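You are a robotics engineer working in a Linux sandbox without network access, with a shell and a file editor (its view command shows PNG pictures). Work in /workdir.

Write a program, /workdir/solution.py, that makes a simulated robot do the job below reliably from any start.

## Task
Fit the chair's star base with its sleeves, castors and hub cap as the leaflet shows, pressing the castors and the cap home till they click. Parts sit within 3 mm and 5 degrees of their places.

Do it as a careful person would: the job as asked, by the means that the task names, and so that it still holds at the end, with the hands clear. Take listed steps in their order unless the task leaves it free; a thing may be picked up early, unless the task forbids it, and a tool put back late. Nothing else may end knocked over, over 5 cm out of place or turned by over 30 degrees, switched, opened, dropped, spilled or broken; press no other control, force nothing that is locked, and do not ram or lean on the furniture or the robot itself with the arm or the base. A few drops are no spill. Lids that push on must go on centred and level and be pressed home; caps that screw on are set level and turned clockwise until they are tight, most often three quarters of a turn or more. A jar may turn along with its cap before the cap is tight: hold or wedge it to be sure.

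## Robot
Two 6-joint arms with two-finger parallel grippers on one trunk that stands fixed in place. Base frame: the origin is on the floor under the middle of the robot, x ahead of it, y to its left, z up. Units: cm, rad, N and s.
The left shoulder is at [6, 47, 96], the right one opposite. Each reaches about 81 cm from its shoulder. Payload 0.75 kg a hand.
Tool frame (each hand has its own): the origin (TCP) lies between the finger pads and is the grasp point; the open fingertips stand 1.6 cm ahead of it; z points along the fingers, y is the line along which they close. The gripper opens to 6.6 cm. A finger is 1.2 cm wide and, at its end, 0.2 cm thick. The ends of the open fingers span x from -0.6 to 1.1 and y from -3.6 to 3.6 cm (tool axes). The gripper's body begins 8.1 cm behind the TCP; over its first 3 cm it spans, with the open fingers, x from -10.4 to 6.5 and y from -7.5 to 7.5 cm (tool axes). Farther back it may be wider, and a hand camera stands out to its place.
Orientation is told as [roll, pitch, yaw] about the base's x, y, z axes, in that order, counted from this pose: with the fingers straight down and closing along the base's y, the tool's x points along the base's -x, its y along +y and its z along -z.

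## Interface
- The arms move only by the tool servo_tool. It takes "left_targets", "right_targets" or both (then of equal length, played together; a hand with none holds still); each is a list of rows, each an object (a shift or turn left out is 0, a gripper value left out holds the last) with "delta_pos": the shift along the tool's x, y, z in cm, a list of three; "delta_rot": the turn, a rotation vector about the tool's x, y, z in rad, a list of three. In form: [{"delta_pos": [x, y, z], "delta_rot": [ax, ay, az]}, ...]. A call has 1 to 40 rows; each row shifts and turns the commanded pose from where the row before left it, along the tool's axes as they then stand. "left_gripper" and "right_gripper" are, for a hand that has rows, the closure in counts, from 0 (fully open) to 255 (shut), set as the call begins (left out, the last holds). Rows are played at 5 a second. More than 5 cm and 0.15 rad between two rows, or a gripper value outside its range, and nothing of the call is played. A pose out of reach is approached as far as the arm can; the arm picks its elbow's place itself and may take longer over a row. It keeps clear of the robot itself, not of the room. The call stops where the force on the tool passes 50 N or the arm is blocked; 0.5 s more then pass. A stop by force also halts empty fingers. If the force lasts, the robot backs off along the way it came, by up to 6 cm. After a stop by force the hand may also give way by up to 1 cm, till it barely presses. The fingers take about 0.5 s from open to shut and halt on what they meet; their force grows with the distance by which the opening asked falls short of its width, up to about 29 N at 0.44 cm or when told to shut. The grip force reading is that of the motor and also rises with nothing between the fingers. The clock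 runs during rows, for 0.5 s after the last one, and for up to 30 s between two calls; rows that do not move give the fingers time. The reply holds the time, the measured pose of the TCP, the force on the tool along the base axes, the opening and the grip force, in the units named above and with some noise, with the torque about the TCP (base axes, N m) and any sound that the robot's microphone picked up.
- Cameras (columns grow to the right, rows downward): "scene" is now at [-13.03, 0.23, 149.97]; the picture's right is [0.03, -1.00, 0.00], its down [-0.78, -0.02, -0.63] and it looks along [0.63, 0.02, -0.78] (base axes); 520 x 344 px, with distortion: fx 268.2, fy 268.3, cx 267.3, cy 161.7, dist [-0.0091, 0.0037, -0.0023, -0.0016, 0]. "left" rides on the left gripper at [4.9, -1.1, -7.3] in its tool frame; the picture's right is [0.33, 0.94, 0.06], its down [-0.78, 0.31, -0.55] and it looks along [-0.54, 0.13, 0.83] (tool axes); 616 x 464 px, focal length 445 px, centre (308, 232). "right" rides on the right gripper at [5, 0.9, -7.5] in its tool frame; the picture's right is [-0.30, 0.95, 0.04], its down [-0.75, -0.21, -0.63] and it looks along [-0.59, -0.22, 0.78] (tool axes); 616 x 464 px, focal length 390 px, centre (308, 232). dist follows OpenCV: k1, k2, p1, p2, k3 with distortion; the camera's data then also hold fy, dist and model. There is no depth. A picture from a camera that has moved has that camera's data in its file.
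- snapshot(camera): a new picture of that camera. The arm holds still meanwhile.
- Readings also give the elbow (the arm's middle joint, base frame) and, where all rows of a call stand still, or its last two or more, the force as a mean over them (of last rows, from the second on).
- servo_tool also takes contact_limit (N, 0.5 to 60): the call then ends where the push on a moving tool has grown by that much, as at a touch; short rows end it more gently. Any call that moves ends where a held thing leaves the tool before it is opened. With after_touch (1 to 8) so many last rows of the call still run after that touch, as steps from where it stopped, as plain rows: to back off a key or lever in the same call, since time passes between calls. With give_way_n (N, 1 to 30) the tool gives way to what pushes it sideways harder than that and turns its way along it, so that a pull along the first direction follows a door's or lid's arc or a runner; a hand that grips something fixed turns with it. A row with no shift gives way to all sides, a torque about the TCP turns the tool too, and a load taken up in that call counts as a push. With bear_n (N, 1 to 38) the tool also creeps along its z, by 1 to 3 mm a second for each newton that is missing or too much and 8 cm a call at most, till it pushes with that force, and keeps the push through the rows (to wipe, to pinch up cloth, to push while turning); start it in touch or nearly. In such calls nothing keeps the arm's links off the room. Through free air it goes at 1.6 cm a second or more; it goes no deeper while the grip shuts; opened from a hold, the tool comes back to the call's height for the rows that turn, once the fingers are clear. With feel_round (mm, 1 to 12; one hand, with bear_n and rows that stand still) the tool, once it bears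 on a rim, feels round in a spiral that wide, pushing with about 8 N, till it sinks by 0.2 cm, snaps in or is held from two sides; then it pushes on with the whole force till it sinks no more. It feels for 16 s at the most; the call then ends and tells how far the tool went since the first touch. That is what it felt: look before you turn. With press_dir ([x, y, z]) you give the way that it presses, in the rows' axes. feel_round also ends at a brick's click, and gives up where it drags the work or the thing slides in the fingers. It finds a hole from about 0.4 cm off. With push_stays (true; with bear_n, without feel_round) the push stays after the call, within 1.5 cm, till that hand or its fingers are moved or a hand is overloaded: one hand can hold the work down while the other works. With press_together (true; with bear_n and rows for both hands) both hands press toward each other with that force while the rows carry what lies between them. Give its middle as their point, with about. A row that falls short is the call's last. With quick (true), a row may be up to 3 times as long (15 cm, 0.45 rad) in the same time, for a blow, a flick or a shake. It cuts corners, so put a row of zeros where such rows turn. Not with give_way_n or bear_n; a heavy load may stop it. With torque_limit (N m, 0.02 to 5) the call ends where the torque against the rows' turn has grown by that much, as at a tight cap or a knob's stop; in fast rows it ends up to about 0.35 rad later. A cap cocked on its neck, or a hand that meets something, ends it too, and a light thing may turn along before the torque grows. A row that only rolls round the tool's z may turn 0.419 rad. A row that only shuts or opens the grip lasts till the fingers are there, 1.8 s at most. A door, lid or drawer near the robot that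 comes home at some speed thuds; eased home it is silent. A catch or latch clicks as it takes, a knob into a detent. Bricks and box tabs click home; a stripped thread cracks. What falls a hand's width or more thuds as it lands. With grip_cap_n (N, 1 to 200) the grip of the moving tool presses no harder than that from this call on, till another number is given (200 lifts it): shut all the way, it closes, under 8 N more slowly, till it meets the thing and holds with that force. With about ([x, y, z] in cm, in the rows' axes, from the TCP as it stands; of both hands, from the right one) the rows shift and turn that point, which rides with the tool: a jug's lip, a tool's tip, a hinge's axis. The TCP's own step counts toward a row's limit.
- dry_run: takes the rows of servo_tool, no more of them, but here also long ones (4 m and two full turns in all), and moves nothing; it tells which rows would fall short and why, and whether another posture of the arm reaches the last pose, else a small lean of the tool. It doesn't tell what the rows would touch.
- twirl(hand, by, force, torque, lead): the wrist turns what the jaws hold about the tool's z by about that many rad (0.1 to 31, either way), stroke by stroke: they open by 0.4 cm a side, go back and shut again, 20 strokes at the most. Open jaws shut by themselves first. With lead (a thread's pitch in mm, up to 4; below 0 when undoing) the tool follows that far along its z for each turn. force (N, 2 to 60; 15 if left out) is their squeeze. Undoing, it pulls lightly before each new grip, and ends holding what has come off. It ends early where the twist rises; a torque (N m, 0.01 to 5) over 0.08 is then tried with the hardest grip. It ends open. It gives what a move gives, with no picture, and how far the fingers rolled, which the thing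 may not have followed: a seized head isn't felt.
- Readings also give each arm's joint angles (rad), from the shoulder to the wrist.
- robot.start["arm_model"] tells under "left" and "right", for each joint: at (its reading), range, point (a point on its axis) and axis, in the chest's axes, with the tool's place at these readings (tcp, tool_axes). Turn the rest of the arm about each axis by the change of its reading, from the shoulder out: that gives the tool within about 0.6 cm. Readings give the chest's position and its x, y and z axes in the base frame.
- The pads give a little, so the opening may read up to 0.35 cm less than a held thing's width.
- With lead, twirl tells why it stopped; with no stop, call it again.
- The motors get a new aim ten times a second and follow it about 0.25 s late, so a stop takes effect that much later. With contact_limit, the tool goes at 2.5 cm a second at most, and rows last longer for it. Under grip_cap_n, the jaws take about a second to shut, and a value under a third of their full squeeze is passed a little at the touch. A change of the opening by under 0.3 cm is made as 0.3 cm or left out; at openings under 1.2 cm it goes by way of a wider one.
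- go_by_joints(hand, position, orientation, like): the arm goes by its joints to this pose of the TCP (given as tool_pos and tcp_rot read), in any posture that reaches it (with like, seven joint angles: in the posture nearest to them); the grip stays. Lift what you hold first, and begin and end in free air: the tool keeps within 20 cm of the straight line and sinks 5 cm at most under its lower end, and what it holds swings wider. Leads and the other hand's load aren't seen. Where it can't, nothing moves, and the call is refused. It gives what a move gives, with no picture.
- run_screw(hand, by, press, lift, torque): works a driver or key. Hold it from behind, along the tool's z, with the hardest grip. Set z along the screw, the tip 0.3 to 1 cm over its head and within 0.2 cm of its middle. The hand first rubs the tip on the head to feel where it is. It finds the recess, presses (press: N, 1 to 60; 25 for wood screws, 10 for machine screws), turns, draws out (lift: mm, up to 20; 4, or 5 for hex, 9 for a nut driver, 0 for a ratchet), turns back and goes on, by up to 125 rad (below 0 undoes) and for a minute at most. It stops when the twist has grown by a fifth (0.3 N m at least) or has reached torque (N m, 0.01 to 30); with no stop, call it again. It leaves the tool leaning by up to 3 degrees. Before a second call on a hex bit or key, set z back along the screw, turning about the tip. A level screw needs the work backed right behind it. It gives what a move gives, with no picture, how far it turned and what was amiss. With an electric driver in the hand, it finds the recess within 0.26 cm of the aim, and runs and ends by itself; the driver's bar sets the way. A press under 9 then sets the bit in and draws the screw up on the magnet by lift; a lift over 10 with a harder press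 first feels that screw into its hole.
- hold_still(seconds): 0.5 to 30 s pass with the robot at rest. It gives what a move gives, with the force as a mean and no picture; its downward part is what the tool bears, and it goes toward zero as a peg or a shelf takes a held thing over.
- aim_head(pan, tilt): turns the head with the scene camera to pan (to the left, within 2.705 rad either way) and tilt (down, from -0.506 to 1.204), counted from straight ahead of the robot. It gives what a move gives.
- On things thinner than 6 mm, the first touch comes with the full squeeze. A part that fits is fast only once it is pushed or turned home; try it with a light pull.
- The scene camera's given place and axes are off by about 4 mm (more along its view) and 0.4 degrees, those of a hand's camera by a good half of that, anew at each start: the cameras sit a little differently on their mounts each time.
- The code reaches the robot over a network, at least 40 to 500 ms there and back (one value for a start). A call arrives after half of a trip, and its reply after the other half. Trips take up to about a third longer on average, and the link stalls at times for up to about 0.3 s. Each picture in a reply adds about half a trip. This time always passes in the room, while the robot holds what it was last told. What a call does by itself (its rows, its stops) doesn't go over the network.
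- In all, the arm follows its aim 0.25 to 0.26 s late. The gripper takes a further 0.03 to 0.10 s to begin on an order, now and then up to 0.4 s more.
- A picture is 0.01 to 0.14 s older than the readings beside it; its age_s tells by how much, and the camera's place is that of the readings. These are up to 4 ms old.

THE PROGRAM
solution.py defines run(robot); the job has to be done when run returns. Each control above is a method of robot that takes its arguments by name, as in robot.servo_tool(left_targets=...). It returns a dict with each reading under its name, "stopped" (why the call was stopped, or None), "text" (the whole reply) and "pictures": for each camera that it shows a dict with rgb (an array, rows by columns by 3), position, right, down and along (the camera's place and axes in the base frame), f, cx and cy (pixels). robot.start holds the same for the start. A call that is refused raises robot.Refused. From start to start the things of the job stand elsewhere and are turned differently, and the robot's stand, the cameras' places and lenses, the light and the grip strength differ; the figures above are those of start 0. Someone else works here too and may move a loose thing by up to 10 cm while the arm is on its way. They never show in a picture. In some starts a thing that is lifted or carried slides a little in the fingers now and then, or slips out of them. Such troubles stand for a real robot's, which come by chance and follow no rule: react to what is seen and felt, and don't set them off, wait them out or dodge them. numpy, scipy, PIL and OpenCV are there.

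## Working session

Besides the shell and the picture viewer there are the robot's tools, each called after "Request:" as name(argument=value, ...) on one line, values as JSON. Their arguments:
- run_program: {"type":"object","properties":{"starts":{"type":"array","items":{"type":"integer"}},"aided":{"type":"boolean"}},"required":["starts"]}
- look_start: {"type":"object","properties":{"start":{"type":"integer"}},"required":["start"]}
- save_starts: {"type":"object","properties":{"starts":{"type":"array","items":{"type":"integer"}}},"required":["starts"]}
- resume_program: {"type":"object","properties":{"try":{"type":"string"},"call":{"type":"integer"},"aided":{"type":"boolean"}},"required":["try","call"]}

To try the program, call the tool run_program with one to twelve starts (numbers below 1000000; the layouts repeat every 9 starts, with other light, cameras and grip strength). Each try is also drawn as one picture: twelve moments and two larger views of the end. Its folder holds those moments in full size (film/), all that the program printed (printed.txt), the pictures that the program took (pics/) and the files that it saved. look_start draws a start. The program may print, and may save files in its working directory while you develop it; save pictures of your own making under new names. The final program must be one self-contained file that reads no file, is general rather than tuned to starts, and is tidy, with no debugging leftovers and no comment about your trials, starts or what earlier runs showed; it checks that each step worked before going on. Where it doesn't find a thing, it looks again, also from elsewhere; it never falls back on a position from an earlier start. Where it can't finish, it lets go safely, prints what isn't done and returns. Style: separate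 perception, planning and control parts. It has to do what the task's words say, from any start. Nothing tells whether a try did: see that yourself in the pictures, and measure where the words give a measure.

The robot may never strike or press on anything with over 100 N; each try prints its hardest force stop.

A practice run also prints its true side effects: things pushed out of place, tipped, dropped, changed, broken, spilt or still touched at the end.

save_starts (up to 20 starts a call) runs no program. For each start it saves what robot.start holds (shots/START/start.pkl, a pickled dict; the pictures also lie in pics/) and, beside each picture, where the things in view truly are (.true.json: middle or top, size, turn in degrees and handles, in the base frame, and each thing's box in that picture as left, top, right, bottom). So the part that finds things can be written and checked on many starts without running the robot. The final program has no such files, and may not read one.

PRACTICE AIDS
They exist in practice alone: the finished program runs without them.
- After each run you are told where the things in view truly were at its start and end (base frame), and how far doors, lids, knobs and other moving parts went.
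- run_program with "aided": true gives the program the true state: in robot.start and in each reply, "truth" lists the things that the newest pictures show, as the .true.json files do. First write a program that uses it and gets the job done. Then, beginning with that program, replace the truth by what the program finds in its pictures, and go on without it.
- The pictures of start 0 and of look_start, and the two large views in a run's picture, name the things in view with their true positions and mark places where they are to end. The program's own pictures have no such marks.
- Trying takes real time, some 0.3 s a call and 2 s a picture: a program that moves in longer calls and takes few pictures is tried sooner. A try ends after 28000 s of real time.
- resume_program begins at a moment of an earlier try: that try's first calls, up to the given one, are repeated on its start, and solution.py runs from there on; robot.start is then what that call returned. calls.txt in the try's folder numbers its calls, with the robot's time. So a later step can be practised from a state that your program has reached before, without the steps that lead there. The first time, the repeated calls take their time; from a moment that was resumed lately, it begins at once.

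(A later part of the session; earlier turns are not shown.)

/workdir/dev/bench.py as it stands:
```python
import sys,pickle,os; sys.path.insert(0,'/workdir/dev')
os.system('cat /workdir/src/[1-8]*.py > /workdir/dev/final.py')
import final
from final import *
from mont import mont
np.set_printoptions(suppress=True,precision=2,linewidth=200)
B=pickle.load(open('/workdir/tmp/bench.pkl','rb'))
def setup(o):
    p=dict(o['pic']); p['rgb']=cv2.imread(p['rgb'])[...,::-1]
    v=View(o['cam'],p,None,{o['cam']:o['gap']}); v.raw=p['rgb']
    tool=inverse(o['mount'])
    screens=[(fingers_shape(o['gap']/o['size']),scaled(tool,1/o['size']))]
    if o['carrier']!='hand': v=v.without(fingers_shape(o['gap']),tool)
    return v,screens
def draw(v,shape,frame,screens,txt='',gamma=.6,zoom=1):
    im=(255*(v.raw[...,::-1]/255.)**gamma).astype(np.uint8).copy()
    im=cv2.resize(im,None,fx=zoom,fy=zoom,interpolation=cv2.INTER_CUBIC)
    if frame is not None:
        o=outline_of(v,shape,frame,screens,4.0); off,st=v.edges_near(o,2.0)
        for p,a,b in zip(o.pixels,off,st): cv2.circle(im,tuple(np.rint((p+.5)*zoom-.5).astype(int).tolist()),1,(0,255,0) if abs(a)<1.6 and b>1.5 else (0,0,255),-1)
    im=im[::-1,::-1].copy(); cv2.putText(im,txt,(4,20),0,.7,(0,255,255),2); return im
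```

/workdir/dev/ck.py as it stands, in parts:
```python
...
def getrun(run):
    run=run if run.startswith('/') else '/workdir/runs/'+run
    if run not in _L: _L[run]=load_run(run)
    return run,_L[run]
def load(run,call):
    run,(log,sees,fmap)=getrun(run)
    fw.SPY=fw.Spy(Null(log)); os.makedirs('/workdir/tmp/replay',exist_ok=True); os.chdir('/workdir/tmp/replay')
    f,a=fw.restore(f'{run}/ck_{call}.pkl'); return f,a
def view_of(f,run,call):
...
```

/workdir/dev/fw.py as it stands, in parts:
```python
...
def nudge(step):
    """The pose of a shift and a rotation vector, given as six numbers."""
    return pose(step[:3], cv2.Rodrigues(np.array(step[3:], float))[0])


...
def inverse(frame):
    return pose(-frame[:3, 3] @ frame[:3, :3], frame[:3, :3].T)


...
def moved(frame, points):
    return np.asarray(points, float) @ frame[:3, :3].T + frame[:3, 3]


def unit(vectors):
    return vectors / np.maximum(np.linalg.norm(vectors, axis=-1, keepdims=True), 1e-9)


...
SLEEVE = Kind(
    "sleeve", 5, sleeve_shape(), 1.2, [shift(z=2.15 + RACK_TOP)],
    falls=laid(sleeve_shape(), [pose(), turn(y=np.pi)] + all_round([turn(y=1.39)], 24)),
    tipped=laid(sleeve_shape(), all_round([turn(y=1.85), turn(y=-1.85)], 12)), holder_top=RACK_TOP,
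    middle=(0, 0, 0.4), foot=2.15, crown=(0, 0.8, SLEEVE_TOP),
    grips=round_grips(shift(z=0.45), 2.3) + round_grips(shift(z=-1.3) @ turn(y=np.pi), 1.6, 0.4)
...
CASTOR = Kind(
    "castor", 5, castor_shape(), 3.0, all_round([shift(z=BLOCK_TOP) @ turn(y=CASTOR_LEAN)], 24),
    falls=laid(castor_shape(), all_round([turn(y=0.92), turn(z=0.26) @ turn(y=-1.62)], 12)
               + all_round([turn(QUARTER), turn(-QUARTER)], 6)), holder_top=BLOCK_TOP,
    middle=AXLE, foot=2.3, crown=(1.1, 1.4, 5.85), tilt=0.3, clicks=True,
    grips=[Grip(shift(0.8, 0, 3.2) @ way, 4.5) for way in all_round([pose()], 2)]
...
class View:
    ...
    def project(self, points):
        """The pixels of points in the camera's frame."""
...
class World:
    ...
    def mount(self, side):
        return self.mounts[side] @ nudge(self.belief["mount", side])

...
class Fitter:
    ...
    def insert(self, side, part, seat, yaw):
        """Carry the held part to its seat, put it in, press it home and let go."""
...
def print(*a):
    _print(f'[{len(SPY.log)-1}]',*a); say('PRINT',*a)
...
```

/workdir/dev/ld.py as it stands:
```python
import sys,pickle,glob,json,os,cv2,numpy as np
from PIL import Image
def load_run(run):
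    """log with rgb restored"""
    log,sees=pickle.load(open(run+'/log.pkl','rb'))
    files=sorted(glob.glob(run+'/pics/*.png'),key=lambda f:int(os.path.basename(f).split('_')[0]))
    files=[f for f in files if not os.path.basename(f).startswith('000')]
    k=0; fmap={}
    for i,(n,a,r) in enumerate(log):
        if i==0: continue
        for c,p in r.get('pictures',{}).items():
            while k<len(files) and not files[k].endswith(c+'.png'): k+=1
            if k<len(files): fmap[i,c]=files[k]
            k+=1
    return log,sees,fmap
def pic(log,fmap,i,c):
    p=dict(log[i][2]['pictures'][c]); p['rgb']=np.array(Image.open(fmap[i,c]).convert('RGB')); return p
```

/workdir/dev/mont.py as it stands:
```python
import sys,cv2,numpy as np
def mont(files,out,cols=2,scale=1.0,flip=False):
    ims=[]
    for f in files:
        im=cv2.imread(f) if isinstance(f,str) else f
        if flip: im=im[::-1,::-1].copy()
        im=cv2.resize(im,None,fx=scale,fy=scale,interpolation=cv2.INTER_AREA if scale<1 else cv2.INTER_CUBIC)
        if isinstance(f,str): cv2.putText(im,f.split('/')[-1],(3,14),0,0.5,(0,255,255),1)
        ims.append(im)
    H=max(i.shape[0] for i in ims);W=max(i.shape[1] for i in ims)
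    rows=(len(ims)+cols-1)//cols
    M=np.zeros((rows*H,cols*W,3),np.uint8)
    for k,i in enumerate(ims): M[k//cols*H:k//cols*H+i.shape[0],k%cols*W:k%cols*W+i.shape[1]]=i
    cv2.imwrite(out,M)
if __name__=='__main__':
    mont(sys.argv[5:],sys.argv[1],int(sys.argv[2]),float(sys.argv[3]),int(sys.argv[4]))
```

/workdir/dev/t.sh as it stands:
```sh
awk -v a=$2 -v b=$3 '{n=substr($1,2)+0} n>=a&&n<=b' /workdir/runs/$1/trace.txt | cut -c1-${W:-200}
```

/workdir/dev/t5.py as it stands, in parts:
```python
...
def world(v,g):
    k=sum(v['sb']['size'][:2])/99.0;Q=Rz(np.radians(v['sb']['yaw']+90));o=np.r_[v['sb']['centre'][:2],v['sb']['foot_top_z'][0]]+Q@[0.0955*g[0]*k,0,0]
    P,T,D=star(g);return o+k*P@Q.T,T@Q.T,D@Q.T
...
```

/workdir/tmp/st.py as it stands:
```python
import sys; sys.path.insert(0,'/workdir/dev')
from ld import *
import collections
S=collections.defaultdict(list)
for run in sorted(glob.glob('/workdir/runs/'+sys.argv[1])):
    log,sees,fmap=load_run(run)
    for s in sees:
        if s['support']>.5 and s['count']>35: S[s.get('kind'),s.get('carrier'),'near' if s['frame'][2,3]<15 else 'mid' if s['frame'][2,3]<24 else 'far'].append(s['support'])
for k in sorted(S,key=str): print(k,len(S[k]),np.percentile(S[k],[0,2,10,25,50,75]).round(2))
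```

View /workdir/runs/024_start133/film.png

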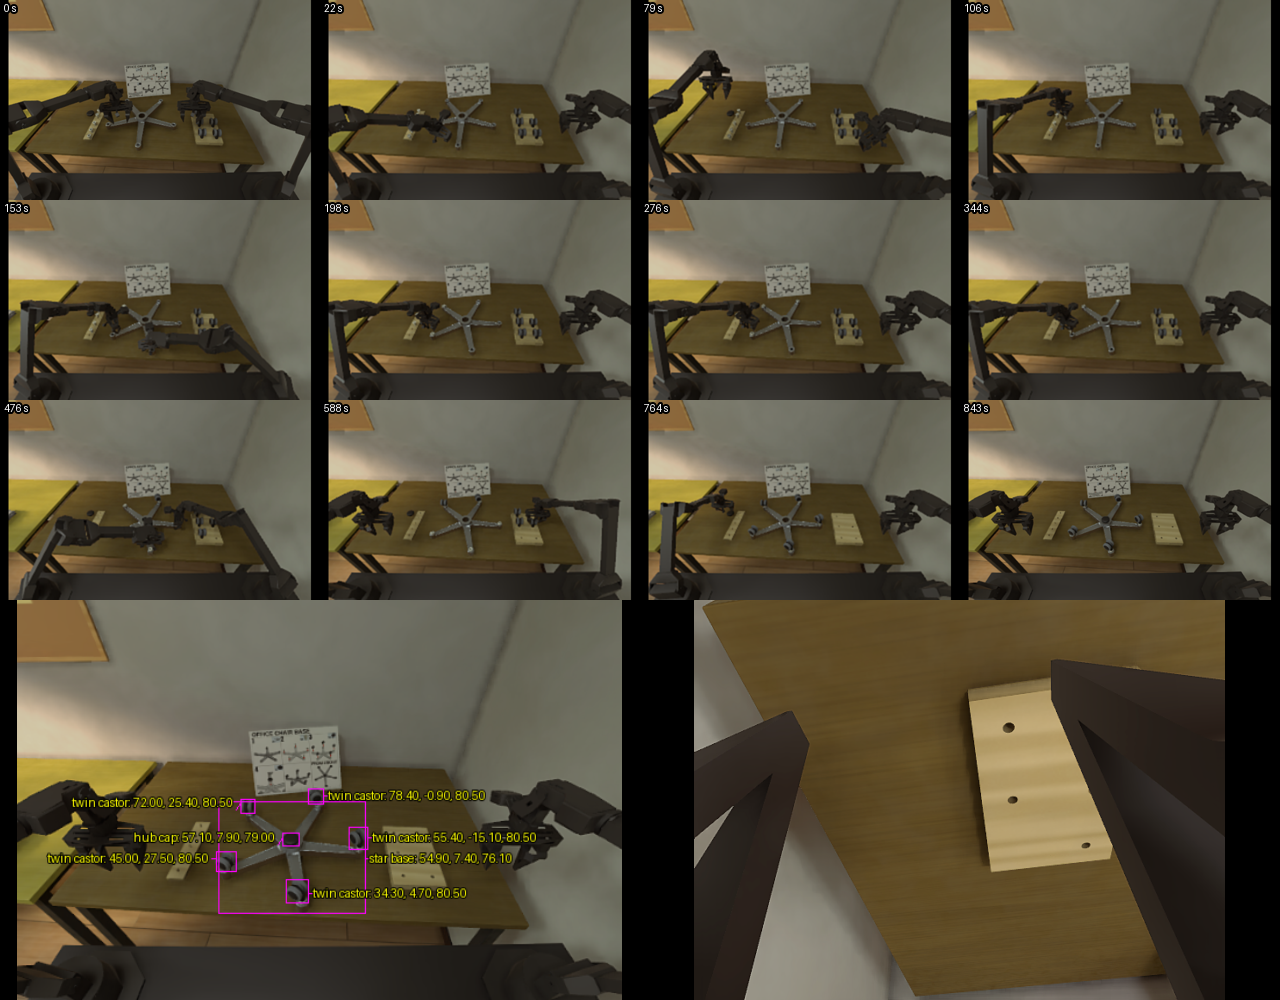

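```bash
cd /workdir && for r in runs/024*; do echo $r snaps $(grep -c "heard: snap" $r/trace.txt) other $(grep '!!' $r/trace.txt | grep -vc 'heard: snap$') heights $(grep -c HEIGHT $r/trace.txt) collar $(grep -c COLLAR $r/trace.txt) drags $(grep -c MISS $r/trace.txt) NO $(grep -c ' NO ' $r/trace.txt) $(tail -1 $r/trace.txt); done; grep -h '!!' runs/024*/trace.txt | grep -v 'heard: snap$' | head -20; python3 tmp/st.py '024*'; ls runs/024_start133/film
```

```text
runs/024_start126 snaps 6 other 0 heights 12 collar 0 drags 6 NO 13 [426 817s] cpu {'sightings': 15, 'see': 34, 'glance': 29, 'grasp': 3, 'make_sure': 5, 'insert': 18, 'fit': 50, 'drag_base': 6, 'turn_base': 12, 'find_collar': 22}
runs/024_start127 snaps 6 other 0 heights 11 collar 0 drags 6 NO 13 [421 832s] cpu {'sightings': 18, 'see': 34, 'glance': 33, 'grasp': 3, 'make_sure': 4, 'insert': 17, 'fit': 49, 'drag_base': 6, 'turn_base': 12, 'find_collar': 22}
runs/024_start128 snaps 6 other 0 heights 12 collar 0 drags 6 NO 4 [442 900s] cpu {'sightings': 25, 'see': 35, 'glance': 41, 'grasp': 3, 'make_sure': 5, 'insert': 19, 'fit': 49, 'drag_base': 6, 'turn_base': 12, 'find_collar': 21}
runs/024_start129 snaps 6 other 0 heights 12 collar 0 drags 6 NO 4 [424 792s] cpu {'sightings': 15, 'see': 32, 'glance': 28, 'grasp': 3, 'make_sure': 4, 'insert': 17, 'fit': 48, 'drag_base': 6, 'turn_base': 12, 'find_collar': 21}
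runs/024_start130 snaps 6 other 0 heights 11 collar 0 drags 6 NO 2 [406 848s] cpu {'sightings': 12, 'see': 29, 'glance': 21, 'grasp': 3, 'make_sure': 4, 'insert': 16, 'fit': 46, 'drag_base': 6, 'turn_base': 12, 'find_collar': 20}
runs/024_start131 snaps 6 other 0 heights 14 collar 0 drags 6 NO 12 [451 958s] cpu {'sightings': 14, 'see': 33, 'glance': 23, 'grasp': 3, 'make_sure': 4, 'insert': 20, 'fit': 52, 'drag_base': 6, 'turn_base': 12, 'find_collar': 21}
runs/024_start132 snaps 6 other 0 heights 11 collar 0 drags 6 NO 7 [418 957s] cpu {'sightings': 16, 'see': 33, 'glance': 30, 'grasp': 3, 'make_sure': 4, 'insert': 17, 'fit': 49, 'drag_base': 6, 'turn_base': 12, 'find_collar': 22}
runs/024_start133 snaps 6 other 0 heights 13 collar 0 drags 6 NO 17 [436 843s] cpu {'sightings': 12, 'see': 34, 'glance': 24, 'grasp': 3, 'make_sure': 4, 'insert': 19, 'fit': 52, 'drag_base': 6, 'turn_base': 12, 'find_collar': 23}
runs/024_start134 snaps 6 other 0 heights 11 collar 0 drags 6 NO 6 [425 992s] cpu {'sightings': 16, 'see': 31, 'glance': 28, 'grasp': 3, 'make_sure': 4, 'insert': 17, 'fit': 47, 'drag_base': 6, 'turn_base': 12, 'find_collar': 20}
('base', 'table', 'far') 589 [0.74 0.83 0.87 0.91 0.95 0.97]
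('base', 'table', 'mid') 41 [0.69 0.73 0.78 0.83 0.85 0.89]
('base', 'table', 'near') 17 [0.85 0.86 0.88 0.9  0.92 0.93]
('block', 'table', 'far') 9 [0.99 0.99 0.99 1.   1.   1.  ]
('cap', 'base', 'mid') 18 [0.86 0.87 0.88 0.88 0.91 0.96]
('cap', 'hand', 'near') 51 [0.87 0.87 0.92 0.95 0.97 0.98]
('cap', 'table', 'far') 36 [0.5  0.51 0.53 0.56 0.63 0.97]
('cap', 'table', 'mid') 10 [0.92 0.92 0.92 0.93 0.97 0.98]
('cap', 'table', 'near') 20 [0.93 0.94 0.97 0.97 0.98 0.99]
('castor', 'base', 'mid') 45 [0.8  0.82 0.9  0.94 0.96 0.97]
('castor', 'hand', 'near') 189 [0.55 0.87 0.95 0.96 0.98 0.99]
('castor', 'table', 'far') 155 [0.5  0.5  0.52 0.56 0.64 0.9 ]
('castor', 'table', 'mid') 50 [0.55 0.63 0.82 0.91 0.95 0.97]
('castor', 'table', 'near') 95 [0.79 0.82 0.93 0.96 0.97 0.99]
('rack', 'table', 'far') 9 [0.98 0.99 0.99 1.   1.   1.  ]
('sleeve', 'base', 'far') 3 [0.9  0.9  0.91 0.93 0.96 0.97]
('sleeve', 'base', 'mid') 42 [0.86 0.86 0.9  0.93 0.96 0.99]
('sleeve', 'hand', 'near') 181 [0.51 0.68 0.8  0.92 0.96 0.98]
('sleeve', 'table', 'far') 73 [0.77 0.78 0.84 0.87 0.92 0.96]
('sleeve', 'table', 'mid') 47 [0.84 0.87 0.89 0.91 0.95 0.98]
('sleeve', 'table', 'near') 93 [0.78 0.84 0.89 0.92 0.95 0.98]
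(None, None, 'far') 367 [0.5  0.5  0.52 0.55 0.67 0.92]
(None, None, 'mid') 8 [0.52 0.52 0.53 0.55 0.56 0.61]
(None, None, 'near') 72 [0.82 0.84 0.91 0.93 0.96 0.98]
00_0s.png
01_22s.png
02_79s.png
03_106s.png
04_153s.png
05_198s.png
06_276s.png
07_344s.png
08_476s.png
09_588s.png
10_764s.png
11_843s.png
```

```bash
cd /workdir && for r in runs/024*; do echo $r; grep -E "HEIGHT|HOME" $r/trace.txt | awk '{ if ($3=="HEIGHT") {n++; L[n]=$0} else { if (n>1) for(i=1;i<=n;i++) print "  " L[i]; n=0 } }'; done; grep -E "see (castor|sleeve|cap) hand" runs/024*/trace.txt | awk '{for(i=1;i<=NF;i++) if($i=="ok"||$i=="NO") {if ($(i+1)<0.75) print}}' | cut -c1-230;  python3 - <<'E'
import sys; sys.path.insert(0,'/workdir/dev')
from bench import *
ims=[]
for i in (324,547):
    o=B[i]; v,s=setup(o); im=draw(v,CASTOR.shape,None,s,'',gamma=1,zoom=3); ims.append(im[:620,150:1400])
cv2.imwrite('/workdir/tmp/m1.png',np.vstack(ims))
E
```

```text
runs/024_start126
  [306 592s] HEIGHT 2.21 castor of leg 3 tip [0.29 0.28]
  [316 605s] HEIGHT 1.20 castor of leg 3 tip [-0.14 -0.01]
runs/024_start127
runs/024_start128
  [416 851s] HEIGHT 0.52 hub cap tip [ 0.04 -0.05]
  [424 863s] HEIGHT 0.21 hub cap tip [-0.   -0.02]
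runs/024_start129
  [399 750s] HEIGHT 0.45 hub cap tip [0.02 0.02]
  [409 763s] HEIGHT 0.15 hub cap tip [-0.03  0.02]
runs/024_start130
runs/024_start131
  [357 779s] HEIGHT 2.25 castor of leg 2 tip [0.39 0.27]
  [365 792s] HEIGHT 1.12 castor of leg 2 tip [-0.13 -0.1 ]
  [390 843s] HEIGHT 2.30 castor of leg 1 tip [0.02 0.47]
  [398 855s] HEIGHT 1.17 castor of leg 1 tip [-0.16  0.04]
  [425 906s] HEIGHT 0.51 hub cap tip [ 0.05 -0.02]
  [434 920s] HEIGHT 0.23 hub cap tip [0.02 0.  ]
runs/024_start132
runs/024_start133
  [400 786s] HEIGHT 0.57 hub cap tip [ 0.06 -0.03]
  [410 798s] HEIGHT 0.56 hub cap tip [ 0.05 -0.  ]
  [419 809s] HEIGHT 0.23 hub cap tip [-0.03  0.05]
runs/024_start134
runs/024_start126/trace.txt:[46 108s]    see sleeve hand left ok 0.74 179 step [-0.01  0.02  0.05] [ 0.3 -0.2 -0.1] at [42.2  50.37 81.55] yaw -3.7 local [0.62 0.02 1.52] up [-5.47 -0.17]
runs/024_start126/trace.txt:[86 182s]    see sleeve hand left ok 0.7 172 step [-0.01  0.02  0.01] [-0.1 -0.1  0.1] at [47.37 51.02 81.53] yaw -2.8 local [0.5  0.02 1.5 ] up [-5.77  0.17]
runs/024_start126/trace.txt:[167 334s]    see sleeve hand left ok 0.74 180 step [-0.02  0.02  0.  ] [-0.   0.1 -0. ] at [56.07 50.1  81.54] yaw 0.2 local [0.62 0.02 1.66] up [-5.84  0.03]
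runs/024_start128/trace.txt:[351 735s]    see castor hand right ok 0.55 229 step [-0.43  0.01 -1.4 ] [0.2 7.  1.6] at [ 48.67 -31.95  80.65] yaw 7.2 local [ 3.01 -0.02  5.04] up [-24.26   0.09]
runs/024_start129/trace.txt:[88 183s]    see sleeve hand left ok 0.73 190 step [-0.01  0.04  0.03] [-0.1 -0.1 -0. ] at [47.19 33.85 80.78] yaw -0.5 local [0.58 0.04 1.7 ] up [-6.1   0.17]
runs/024_start130/trace.txt:[84 187s]    see sleeve hand left ok 0.68 187 step [-0.02  0.06  0.03] [-0.2  0.   0. ] at [40.3 35.6 81.1] yaw -1.1 local [0.53 0.05 1.56] up [-5.37  0.36]
runs/024_start130/trace.txt:[124 269s]    see sleeve hand left ok 0.73 196 step [0.01 0.04 0.14] [-0.1 -0.1 -0.1] at [45.75 35.09 81.14] yaw 0.9 local [0.7  0.04 1.51] up [-5.83 -0.34]
runs/024_start130/trace.txt:[164 350s]    see sleeve hand left ok 0.66 198 step [-0.    0.05  0.06] [ 0.2 -0.2  0.1] at [53.66 33.56 81.05] yaw -0.8 local [0.75 0.05 1.67] up [-6.13 -0.14]
runs/024_start133/trace.txt:[44 102s]    see sleeve hand left ok 0.72 184 step [-0.03  0.03  0.05] [-0.  -0.2 -0.1] at [44.58 43.98 80.97] yaw -1.2 local [0.49 0.03 1.63] up [-5.14  0.17]
runs/024_start133/trace.txt:[165 336s]    see sleeve hand left NO 0.51 201 step [-0.28 -0.04  0.53] [ 0.2 -1.  -0. ] at [64.43 44.98 80.98] yaw -1.7 local [0.47 0.   1.66] up [-8.4  -0.04]
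runs/024_start133/trace.txt:[165 336s]    see sleeve hand left NO 0.52 203 step [-0.31 -0.05  0.56] [ 0.4 -1.3  0. ] at [64.43 44.98 80.98] yaw -1.7 local [0.47 0.   1.66] up [-8.4  -0.04]
runs/024_start134/trace.txt:[46 128s]    see sleeve hand left ok 0.71 200 step [-0.01  0.02  0.02] [-0.1 -0.1  0.1] at [33.82 47.23 80.76] yaw -1.9 local [0.6  0.02 1.69] up [-5.66  0.02]
runs/024_start134/trace.txt:[86 219s]    see sleeve hand left ok 0.68 194 step [-0.    0.02  0.03] [-0.3 -0.1  0. ] at [40.59 46.51 80.65] yaw -0.8 local [0.5  0.01 1.62] up [-5.8   0.48]
runs/024_start134/trace.txt:[126 310s]    see sleeve hand left ok 0.74 190 step [0.01 0.02 0.04] [-0.6  0.1 -0. ] at [45.7  46.94 80.89] yaw -2.2 local [0.44 0.02 1.66] up [-5.44  0.34]
runs/024_start134/trace.txt:[168 406s]    see sleeve hand left ok 0.71 206 step [0.01 0.01 0.  ] [-0.3 -0.1  0.1] at [49.62 46.52 80.83] yaw -0.6 local [0.7  0.02 1.72] up [-5.88  0.14]
```

View /workdir/tmp/m1.png

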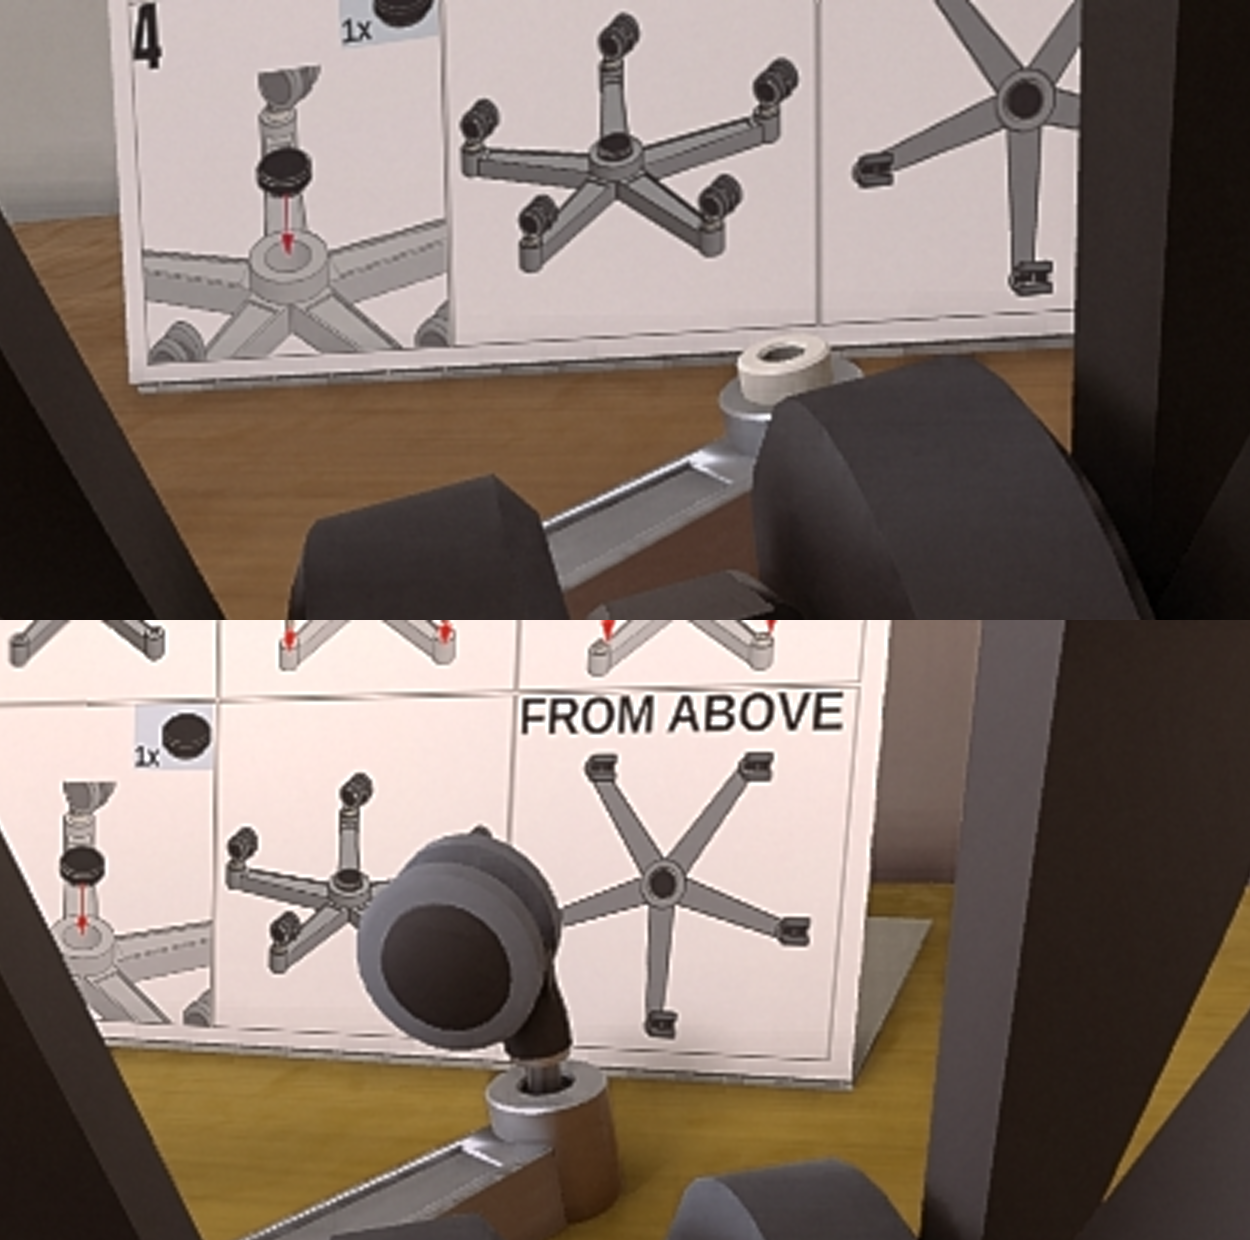

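View /workdir/start0/pics/000_scene.png

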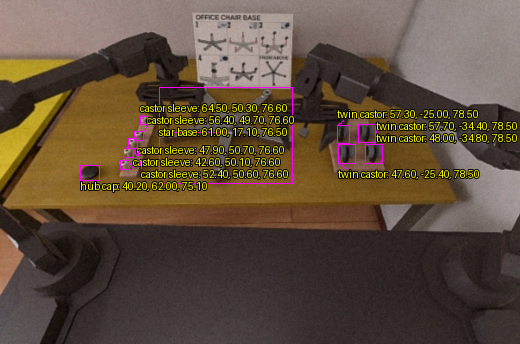

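```bash
cd /workdir && bash dev/t.sh 024_start131 350 366 | cut -c1-200; echo; bash dev/t.sh 024_start131 384 391 | cut -c1-200; echo;  bash dev/t.sh 024_start126 300 306 | cut -c1-200; echo; bash dev/t.sh 024_start133 393 432 | cut -c1-200
```

```text
[350 769s]    right 6 to [ 40.9 -22.7  89.3] err [ 0.02  0.07 -0.15] rot 0.3  F [-3. -3. -1.] gap 4.56
[351 771s]    right 3 to [ 40.9 -22.7  87.6] err [-0.09  0.03 -0.02] rot 0.3  F [ 1. -0.  1.] gap 4.56
[352 771s]    see castor hand right ok 0.97 300 step [-0.   -0.01 -0.  ] [-0.1  0.   0. ] at [ 39.95 -23.34  83.13] yaw 34.1 local [2.36 0.01 3.94] up [-17.48  -1.27]
[352 771s]    see base table right ok 0.98 217 step [-0.08 -0.   -0.01] [-0. -0. -0.] at [47.97 -0.34 73.82] yaw 179.2 
[353 774s]    right 4 to [ 41.  -22.7  86.4] err [-0.24 -0.01 -0.24] rot 0.7  F [-2. -1.  0.] gap 4.56
[354 775s]    right 1 to [ 41.  -22.7  86.4] err [-0.11  0.04 -0.21] rot 0.3  F [ 2.  2. -2.] gap 4.56
[355 777s]    right 1 to [ 41.  -22.7  86.4] err [ 0.04 -0.11 -0.05] rot 0.6  F [ 2.  1. -4.] gap 4.56
[356 779s]    right 7 to [ 41.  -22.7  84.8] err [0.33 0.26 0.94] rot 1.4  F [-2. -1. 16.] gap 4.56
[357 779s]    see castor hand right ok 0.97 297 step [-0.06 -0.01  0.03] [-0.2  1.1 -0.1] at [ 40.5  -23.07  81.28] yaw 34.4 local [2.42 0.   3.89] up [-18.58  -1.1 ]
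[357 779s] HEIGHT 2.25 castor of leg 2 tip [0.39 0.27]
[358 782s]    right 6 to [ 40.9 -22.7  89.3] err [-0.13 -0.04 -0.06] rot 0.2  F [-0.  0. -5.] gap 4.56
[359 782s]    see base table right ok 0.95 237 step [-0.03 -0.02 -0.01] [-0. -0.  0.] at [48.   -0.32 73.82] yaw 179.2 
[359 782s]    see castor hand right ok 0.99 296 step [-0.  0.  0.] [-0.   0.1  0. ] at [ 39.99 -23.38  84.79] yaw 34.4 local [2.42 0.01 3.89] up [-18.63  -1.1 ]
[360 785s]    right 1 to [ 41.  -22.7  89.3] err [0.01 0.05 0.16] rot 0.2  F [-3. -2. -2.] gap 4.56
[361 786s]    right 3 to [ 41.  -22.7  87.6] err [-0.1  -0.07 -0.11] rot 0.5  F [1. 0. 1.] gap 4.56
[362 786s]    see castor hand right ok 0.98 296 step [ 0. -0.  0.] [-0.1 -0.   0. ] at [ 40.01 -23.39  83.04] yaw 34.0 local [2.42 0.   3.89] up [-18.6   -1.05]
[362 786s]    see base table right ok 0.99 226 step [ 0.03 -0.04 -0.  ] [-0.  0.  0.] at [48.   -0.3  73.82] yaw 179.2 
[363 790s]    right 4 to [ 41.  -22.6  86.4] err [-0.06 -0.07 -0.19] rot 0.1  F [0. 1. 2.] gap 4.56
[364 792s]    right 6 to [ 41.  -22.6  84.8] err [-0.11 -0.11 -0.16] rot 0.4  F [1. 0. 1.] gap 4.56
[365 792s]    see castor hand right ok 0.98 296 step [ 0.  0. -0.] [ 0. -0.  0.] at [ 40.03 -23.4   80.16] yaw 34.1 local [2.42 0.01 3.89] up [-18.59  -1.09]
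[365 792s] HEIGHT 1.12 castor of leg 2 tip [-0.13 -0.1 ]
[366 795s]   !! servo_tool  heard: snap
[366 795s]    right 4 to [ 41.  -22.6  83.5] err [-0.19 -0.06  0.13] rot 0.1 push 6 F [-0.  0. 13.] gap 4.56

[384 835s]    right 3 to [24.4  0.6 87.5] err [-0.19  0.   -0.19] rot 0.2  F [0. 1. 1.] gap 4.52
[385 835s]    see castor hand right ok 0.99 300 step [ 0. -0. -0.] [-0. -0. -0.] at [23.46  0.16 82.91] yaw 29.5 local [ 2.12 -0.06  3.87] up [-17.25  -0.27]
[385 835s]    see base table right ok 0.96 138 step [-0.01 -0.04  0.01] [0.  0.  0.1] at [47.99 -0.4  73.81] yaw 178.7 
[386 837s]    right 3 to [24.4  0.6 86.3] err [-0.21  0.13 -0.03] rot 0.3  F [-0.  1.  1.] gap 4.52
[387 839s]    right 1 to [24.4  0.6 86.3] err [-0.22  0.03 -0.02] rot 0.1  F [-1. -3. -1.] gap 4.52
[388 840s]    right 1 to [24.4  0.6 86.3] err [-0.2   0.09 -0.04] rot 0.2  F [-1.  0.  0.] gap 4.52
[389 843s]    right 7 to [24.4  0.6 84.7] err [-0.04  0.34  1.  ] rot 1.3  F [-1. -0. 15.] gap 4.52
[390 843s]    see castor hand right ok 0.96 300 step [-0. -0.  0.] [-0.   0.1  0. ] at [23.68  0.56 81.33] yaw 29.6 local [ 2.12 -0.06  3.86] up [-17.31  -0.26]
[390 843s] HEIGHT 2.30 castor of leg 1 tip [0.02 0.47]
[391 846s]    right 6 to [24.4  0.6 89.2] err [-0.19 -0.18 -0.2 ] rot 0.2  F [-0.  0. -4.] gap 4.52

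[300 584s]    see base table right ok 0.93 189 step [-0.07  0.02 -0.01] [-0. -0. -0.] at [59.17  8.76 74.03] yaw 119.3 
[300 584s]    see castor hand right ok 0.96 284 step [-0.12  0.02 -0.18] [ 0.3  2.1 -0.2] at [ 52.93 -21.71  87.02] yaw 32.5 local [ 2.32 -0.04  3.9 ] up [-19.14   0.03]
[301 587s]    right 6 to [ 57.1 -14.5  89.4] err [-0.3   0.07 -0.17] rot 0.2  F [-8. -5. -1.] gap 4.45
[302 588s]    right 3 to [ 57.1 -14.5  87.7] err [-0.16  0.17 -0.25] rot 0.4  F [1. 1. 2.] gap 4.45
[303 588s]    see castor hand right ok 0.92 300 step [-0.    0.01 -0.  ] [ 0.1 -0.   0. ] at [ 56.26 -14.84  83.02] yaw 32.3 local [ 2.32 -0.03  3.9 ] up [-19.11  -0.07]
[303 588s]    see base table right ok 0.98 187 step [ 0.01 -0.06 -0.01] [-0.1 -0.  -0. ] at [59.19  8.77 74.02] yaw 119.3 
[304 590s]    right 3 to [ 57.2 -14.5  86.5] err [-0.04  0.12 -0.12] rot 0.4  F [1. 1. 2.] gap 4.45
[305 592s]    right 6 to [ 57.2 -14.5  84.9] err [0.17 0.22 0.9 ] rot 0.8  F [ 2.  1. 16.] gap 4.45
[306 592s]    see castor hand right ok 0.91 299 step [-0.01  0.    0.  ] [0.  0.1 0. ] at [ 56.67 -14.7   81.37] yaw 32.8 local [ 2.33 -0.03  3.89] up [-19.21  -0.11]
[306 592s] HEIGHT 2.21 castor of leg 3 tip [0.29 0.28]

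[393 776s]    see base table left ok 0.93 303 step [0.11 0.15 0.05] [-0.1  0.2  0.1] at [57.78  8.01 73.64] yaw -168.5 
[393 776s]    see cap hand left ok 0.99 302 step [-0.  0.  0.] [0. 0. 0.] at [54.34 15.2  87.36] yaw -36.4 local [0.82 0.02 1.89] up [-25.96   0.11]
[394 779s]    left 7 to [57.7  8.  85.1] err [-0.05  0.04 -0.1 ] rot 0.5  F [-8.  6.  0.] gap 5.5
[395 780s]    left 3 to [57.7  8.  83.4] err [-0.2   0.19 -0.11] rot 0.5  F [ 1. -0.  2.] gap 5.5
[396 780s]    see cap hand left ok 0.97 302 step [ 0.  0. -0.] [ 0. -0.  0.] at [57.55  8.22 81.17] yaw -36.8 local [0.82 0.03 1.89] up [-25.95   0.11]
[396 780s]    see base table left ok 0.93 308 step [-0.09  0.01  0.09] [ 0.   0.1 -0.2] at [57.83  8.   73.63] yaw -168.6 
[397 782s]    left 3 to [57.7  8.  82.2] err [-0.15  0.13 -0.3 ] rot 0.5  F [-7.  6.  1.] gap 5.5
[398 784s]    left 2 to [57.7  8.  82.2] err [-0.07 -0.06 -0.2 ] rot 0.1  F [ 1. -1. -0.] gap 5.5
[399 786s]    left 4 to [57.7  8.  81. ] err [ 0.04 -0.04  0.39] rot 0.4  F [-2.  1.  4.] gap 5.5
[400 786s]    see cap hand left ok 0.98 302 step [-0.  0.  0.] [ 0.  -0.  -0.1] at [57.89  7.97 79.29] yaw -36.5 local [0.82 0.03 1.89] up [-25.94   0.08]
[400 786s] HEIGHT 0.57 hub cap tip [ 0.06 -0.03]
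[401 788s]    left 6 to [57.7  8.  85.1] err [-0.01 -0.14 -0.05] rot 0.4  F [-0. -0. -3.] gap 5.5
[402 788s]    see base table left ok 0.94 300 step [0.03 0.03 0.01] [-0.  -0.1 -0.1] at [57.85  7.96 73.62] yaw -168.7 
[402 788s]    see cap hand left ok 0.96 302 step [ 0. -0. -0.] [-0. -0.  0.] at [57.85  7.85 82.94] yaw -36.6 local [0.81 0.03 1.89] up [-25.9    0.11]
[403 790s]    left 1 to [57.8  8.  85. ] err [-0.05 -0.15 -0.06] rot 0.2  F [ 0. -0. -2.] gap 5.5
[404 792s]    left 3 to [57.8  8.  83.3] err [-0.1  -0.01 -0.39] rot 0.5  F [ 2. -2.  2.] gap 5.5
[405 792s]    see cap hand left ok 0.97 302 step [-0. -0.  0.] [-0.  0. -0.] at [57.73  7.97 80.89] yaw -36.6 local [0.82 0.03 1.89] up [-25.94   0.12]
[405 792s]    see base table left ok 0.9 307 step [-0.04 -0.03  0.04] [0.  0.1 0. ] at [57.85  7.97 73.63] yaw -168.7 
[406 794s]    left 3 to [57.8  8.  82.2] err [-0.16  0.02 -0.18] rot 0.5  F [ 2. -1.  2.] gap 5.5
[407 795s]    left 1 to [57.8  8.  82.2] err [-0.14  0.13 -0.43] rot 0.5  F [ 4. -3. -0.] gap 5.5
[408 796s]    left 2 to [57.8  8.  82.2] err [-0.13  0.05 -0.33] rot 0.4  F [ 4. -3. -3.] gap 5.5
[409 798s]    left 4 to [57.8  8.  81. ] err [ 0.06 -0.03  0.38] rot 0.5  F [-1.  1.  5.] gap 5.5
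[410 798s]    see cap hand left ok 0.96 302 step [ 0.  0. -0.] [ 0. -0. -0.] at [57.9   7.96 79.28] yaw -36.7 local [0.81 0.03 1.89] up [-25.93   0.11]
[410 798s] HEIGHT 0.56 hub cap tip [ 0.05 -0.  ]
[411 801s]    left 6 to [57.8  8.  85.1] err [-0.14 -0.16 -0.02] rot 0.3  F [ 0. -0. -3.] gap 5.5
[412 801s]    see base table left ok 0.94 296 step [0.01 0.01 0.01] [-0. -0. -0.] at [57.87  7.95 73.63] yaw -168.8 
[412 801s]    see cap hand left ok 0.97 302 step [ 0. -0. -0.] [-0. -0.  0.] at [57.73  7.81 82.97] yaw -36.9 local [0.81 0.03 1.9 ] up [-25.91   0.13]
[413 802s]    left 1 to [57.8  8.  85.1] err [-0.05 -0.02 -0.  ] rot 0.3  F [-2.  2. -1.] gap 5.5
[414 804s]    left 3 to [57.8  8.  83.4] err [-0.17  0.06 -0.37] rot 0.3  F [ 1. -1.  2.] gap 5.5
[415 804s]    see cap hand left ok 0.98 302 step [-0. -0.  0.] [ 0.  0. -0.] at [57.66  8.03 80.92] yaw -36.6 local [0.81 0.03 1.89] up [-25.93   0.11]
[415 804s]    see base table left ok 0.91 303 step [-0.01 -0.04  0.01] [-0.  0.  0.] at [57.85  7.96 73.63] yaw -168.7 
[416 806s]    left 3 to [57.8  8.  82.2] err [-0.18  0.05 -0.13] rot 0.5  F [ 1. -1.  1.] gap 5.5
[417 807s]    left 1 to [57.8  8.  82.2] err [-0.09 -0.02 -0.12] rot 0.1  F [-2.  1.  1.] gap 5.5
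[418 809s]    left 5 to [57.8  8.  81. ] err [-0.03  0.04  0.03] rot 0.1  F [-5.  4.  3.] gap 5.5
[419 809s]    see cap hand left ok 0.98 302 step [-0.  0.  0.] [ 0.  -0.  -0.1] at [57.82  8.01 78.96] yaw -36.6 local [0.82 0.03 1.89] up [-25.93   0.1 ]
[419 809s] HEIGHT 0.23 hub cap tip [-0.03  0.05]
[420 811s]    left 1 to [57.8  8.  81. ] err [ 0.03 -0.03  0.02] rot 0.2  F [-11.   8.   4.] gap 5.5
[422 814s]    left 6 to [57.9  7.8 85.1] err [-0.04 -0.09  0.11] rot 0.3  F [-1.  1. -4.] gap 6.6
[423 816s]    left 5 to [49.9 11.1 83.4] err [-0.11 -0.11 -0.08] rot 0.4  F [ 6. -5. -2.] gap 6.6
[424 816s]    see base table left ok 0.83 283 step [-0.01 -0.14 -0.05] [-0.  -0.1  0.1] at [57.88  8.05 73.63] yaw -168.7 
[424 816s]    see cap base left ok 0.89 220 step [-0.06 -0.02  0.07] [-0.4  1.6  0.8] at [57.82  8.07 78.79] yaw -36.4 local [ 0.05 -0.03  5.16] up [-1.34  0.87]
[425 820s]    left 13 to [58.   8.  83.3] err [-0.12  0.05 -0.24] rot 0.3  F [-8.  6.  0.] gap 1.17
[426 822s]    left 4 to [58.  8. 82.] err [-0.13  0.09  0.21] rot 0.5 push 6 F [-2.  1. 10.] gap 1.17
[427 824s]    left 3 to [58.  8. 82.] err [-0.21  0.17  0.16] rot 0.9 push 14 F [ 2. -1. 15.] gap 1.17
[428 826s]   !! servo_tool  heard: snap
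[428 826s]    left 3 to [58.  8. 82.] err [-0.44  0.29  0.05] rot 1.6 push 22 F [ 4. -2. 25.] gap 1.17
[430 830s]    left 6 to [57.8  8.  86.3] err [-0.11 -0.    0.25] rot 0.4  F [-0. -1. -3.] gap 1.17
[431 832s]    left 5 to [50.  11.2 83.4] err [-0.08  0.11 -0.13] rot 0.4  F [ 6. -5. -2.] gap 6.6
[432 832s]    see base table left ok 0.82 277 step [ 0.25 -0.18 -0.05] [-0.  -0.1  0. ] at [57.65  8.16 73.63] yaw -168.7 
[432 832s]    see cap base left ok 0.94 228 step [-0.05 -0.02  0.06] [ 0.1 -0.3  0.8] at [57.59  8.18 78.79] yaw -36.4 local [ 0.05 -0.02  5.15] up [ 0.23 -0.14]
[432 832s] HOME hub cap [ 0.05 -0.02  0.06] lean 0.3
```

```bash
cd /workdir && cat > dev/mkbench2.py <<'E'
import sys; sys.path.insert(0,'/workdir/dev')
from ck import *
out=[]
for run in sorted(glob.glob('/workdir/runs/02[0-4]*')):
    r,(log,sees,fmap)=getrun(run); cks=sorted(int(f.split('_')[-1][:-4]) for f in glob.glob(r+'/ck_*')); f,a=load(run,cks[-1]); done=set()
    for arm in f.rig.arms.values(): arm.gap=6.6
    for s in sees:
        c=s['call']
        if s.get('kind')!='sleeve' or s['frame'][2,3]>24 or c in done or s['support']<0.45: continue
        done.add(c); v=view_of(f,run,c); cam=v.camera; p=pic(log,fmap,c,cam); p['rgb']=[x for (j,k),x in fmap.items() if j==c][0]
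        o=dict(run=os.path.basename(run),call=c,pic=p,cam=cam,gap=v.gaps[cam],mount=f.world.mount(cam),size=f.world.size,frame=s['frame'],doubt=s['doubt'],carrier=s['carrier'],support=s['support'],step=s['step'])
        o['entered']=s['carrier']=='base' or f'[{c} ' in ''.join(l for l in open(r+'/trace.txt') if 'HEIGHT' in l); out.append(o)
pickle.dump(out,open('/workdir/tmp/bench2.pkl','wb')); fw._print(len(out))
E
python3 dev/mkbench2.py; cat > tmp/b12.py <<'E'
import sys; sys.path.insert(0,'/workdir/dev')
from bench import *
B=pickle.load(open('/workdir/tmp/bench2.pkl','rb'))
L=[]
for i,o in enumerate(B):
    f=o['frame']@nudge(o['step']); e=unit(inverse(f)[:3,3]); 
    if not o['entered'] and f[2,3]<13 and o['support']>.7: L.append((np.degrees(np.arccos(e[2])),i))
L.sort(); A=np.array([a for a,i in L]); print(np.histogram(A,np.arange(0,181,15))[0]); ims=[]
for a in (25,45,60,72,80,90,105,130):
    a,i=L[np.abs(A-a).argmin()]; o=B[i]; v,s=setup(o); f=o['frame']@nudge(o['step']); im=draw(v,SLEEVE.shape,f,s,'',zoom=3,gamma=.8)
    im=cv2.getRectSubPix(im,(470,560),tuple(map(float,(v.size-1-v.project(moved(f,[0,0,-.5])))*3))); cv2.putText(im,f'{i} {a:.0f} {o["support"]:.2f}',(4,20),0,.7,(0,255,255),2); ims.append(im)
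mont(ims,'/workdir/tmp/m1.png',4,1.0)
E
python3 tmp/b12.py
```

```text
1161
[  1 117 446  12  90  17   4   5   3   0   1   2]
```

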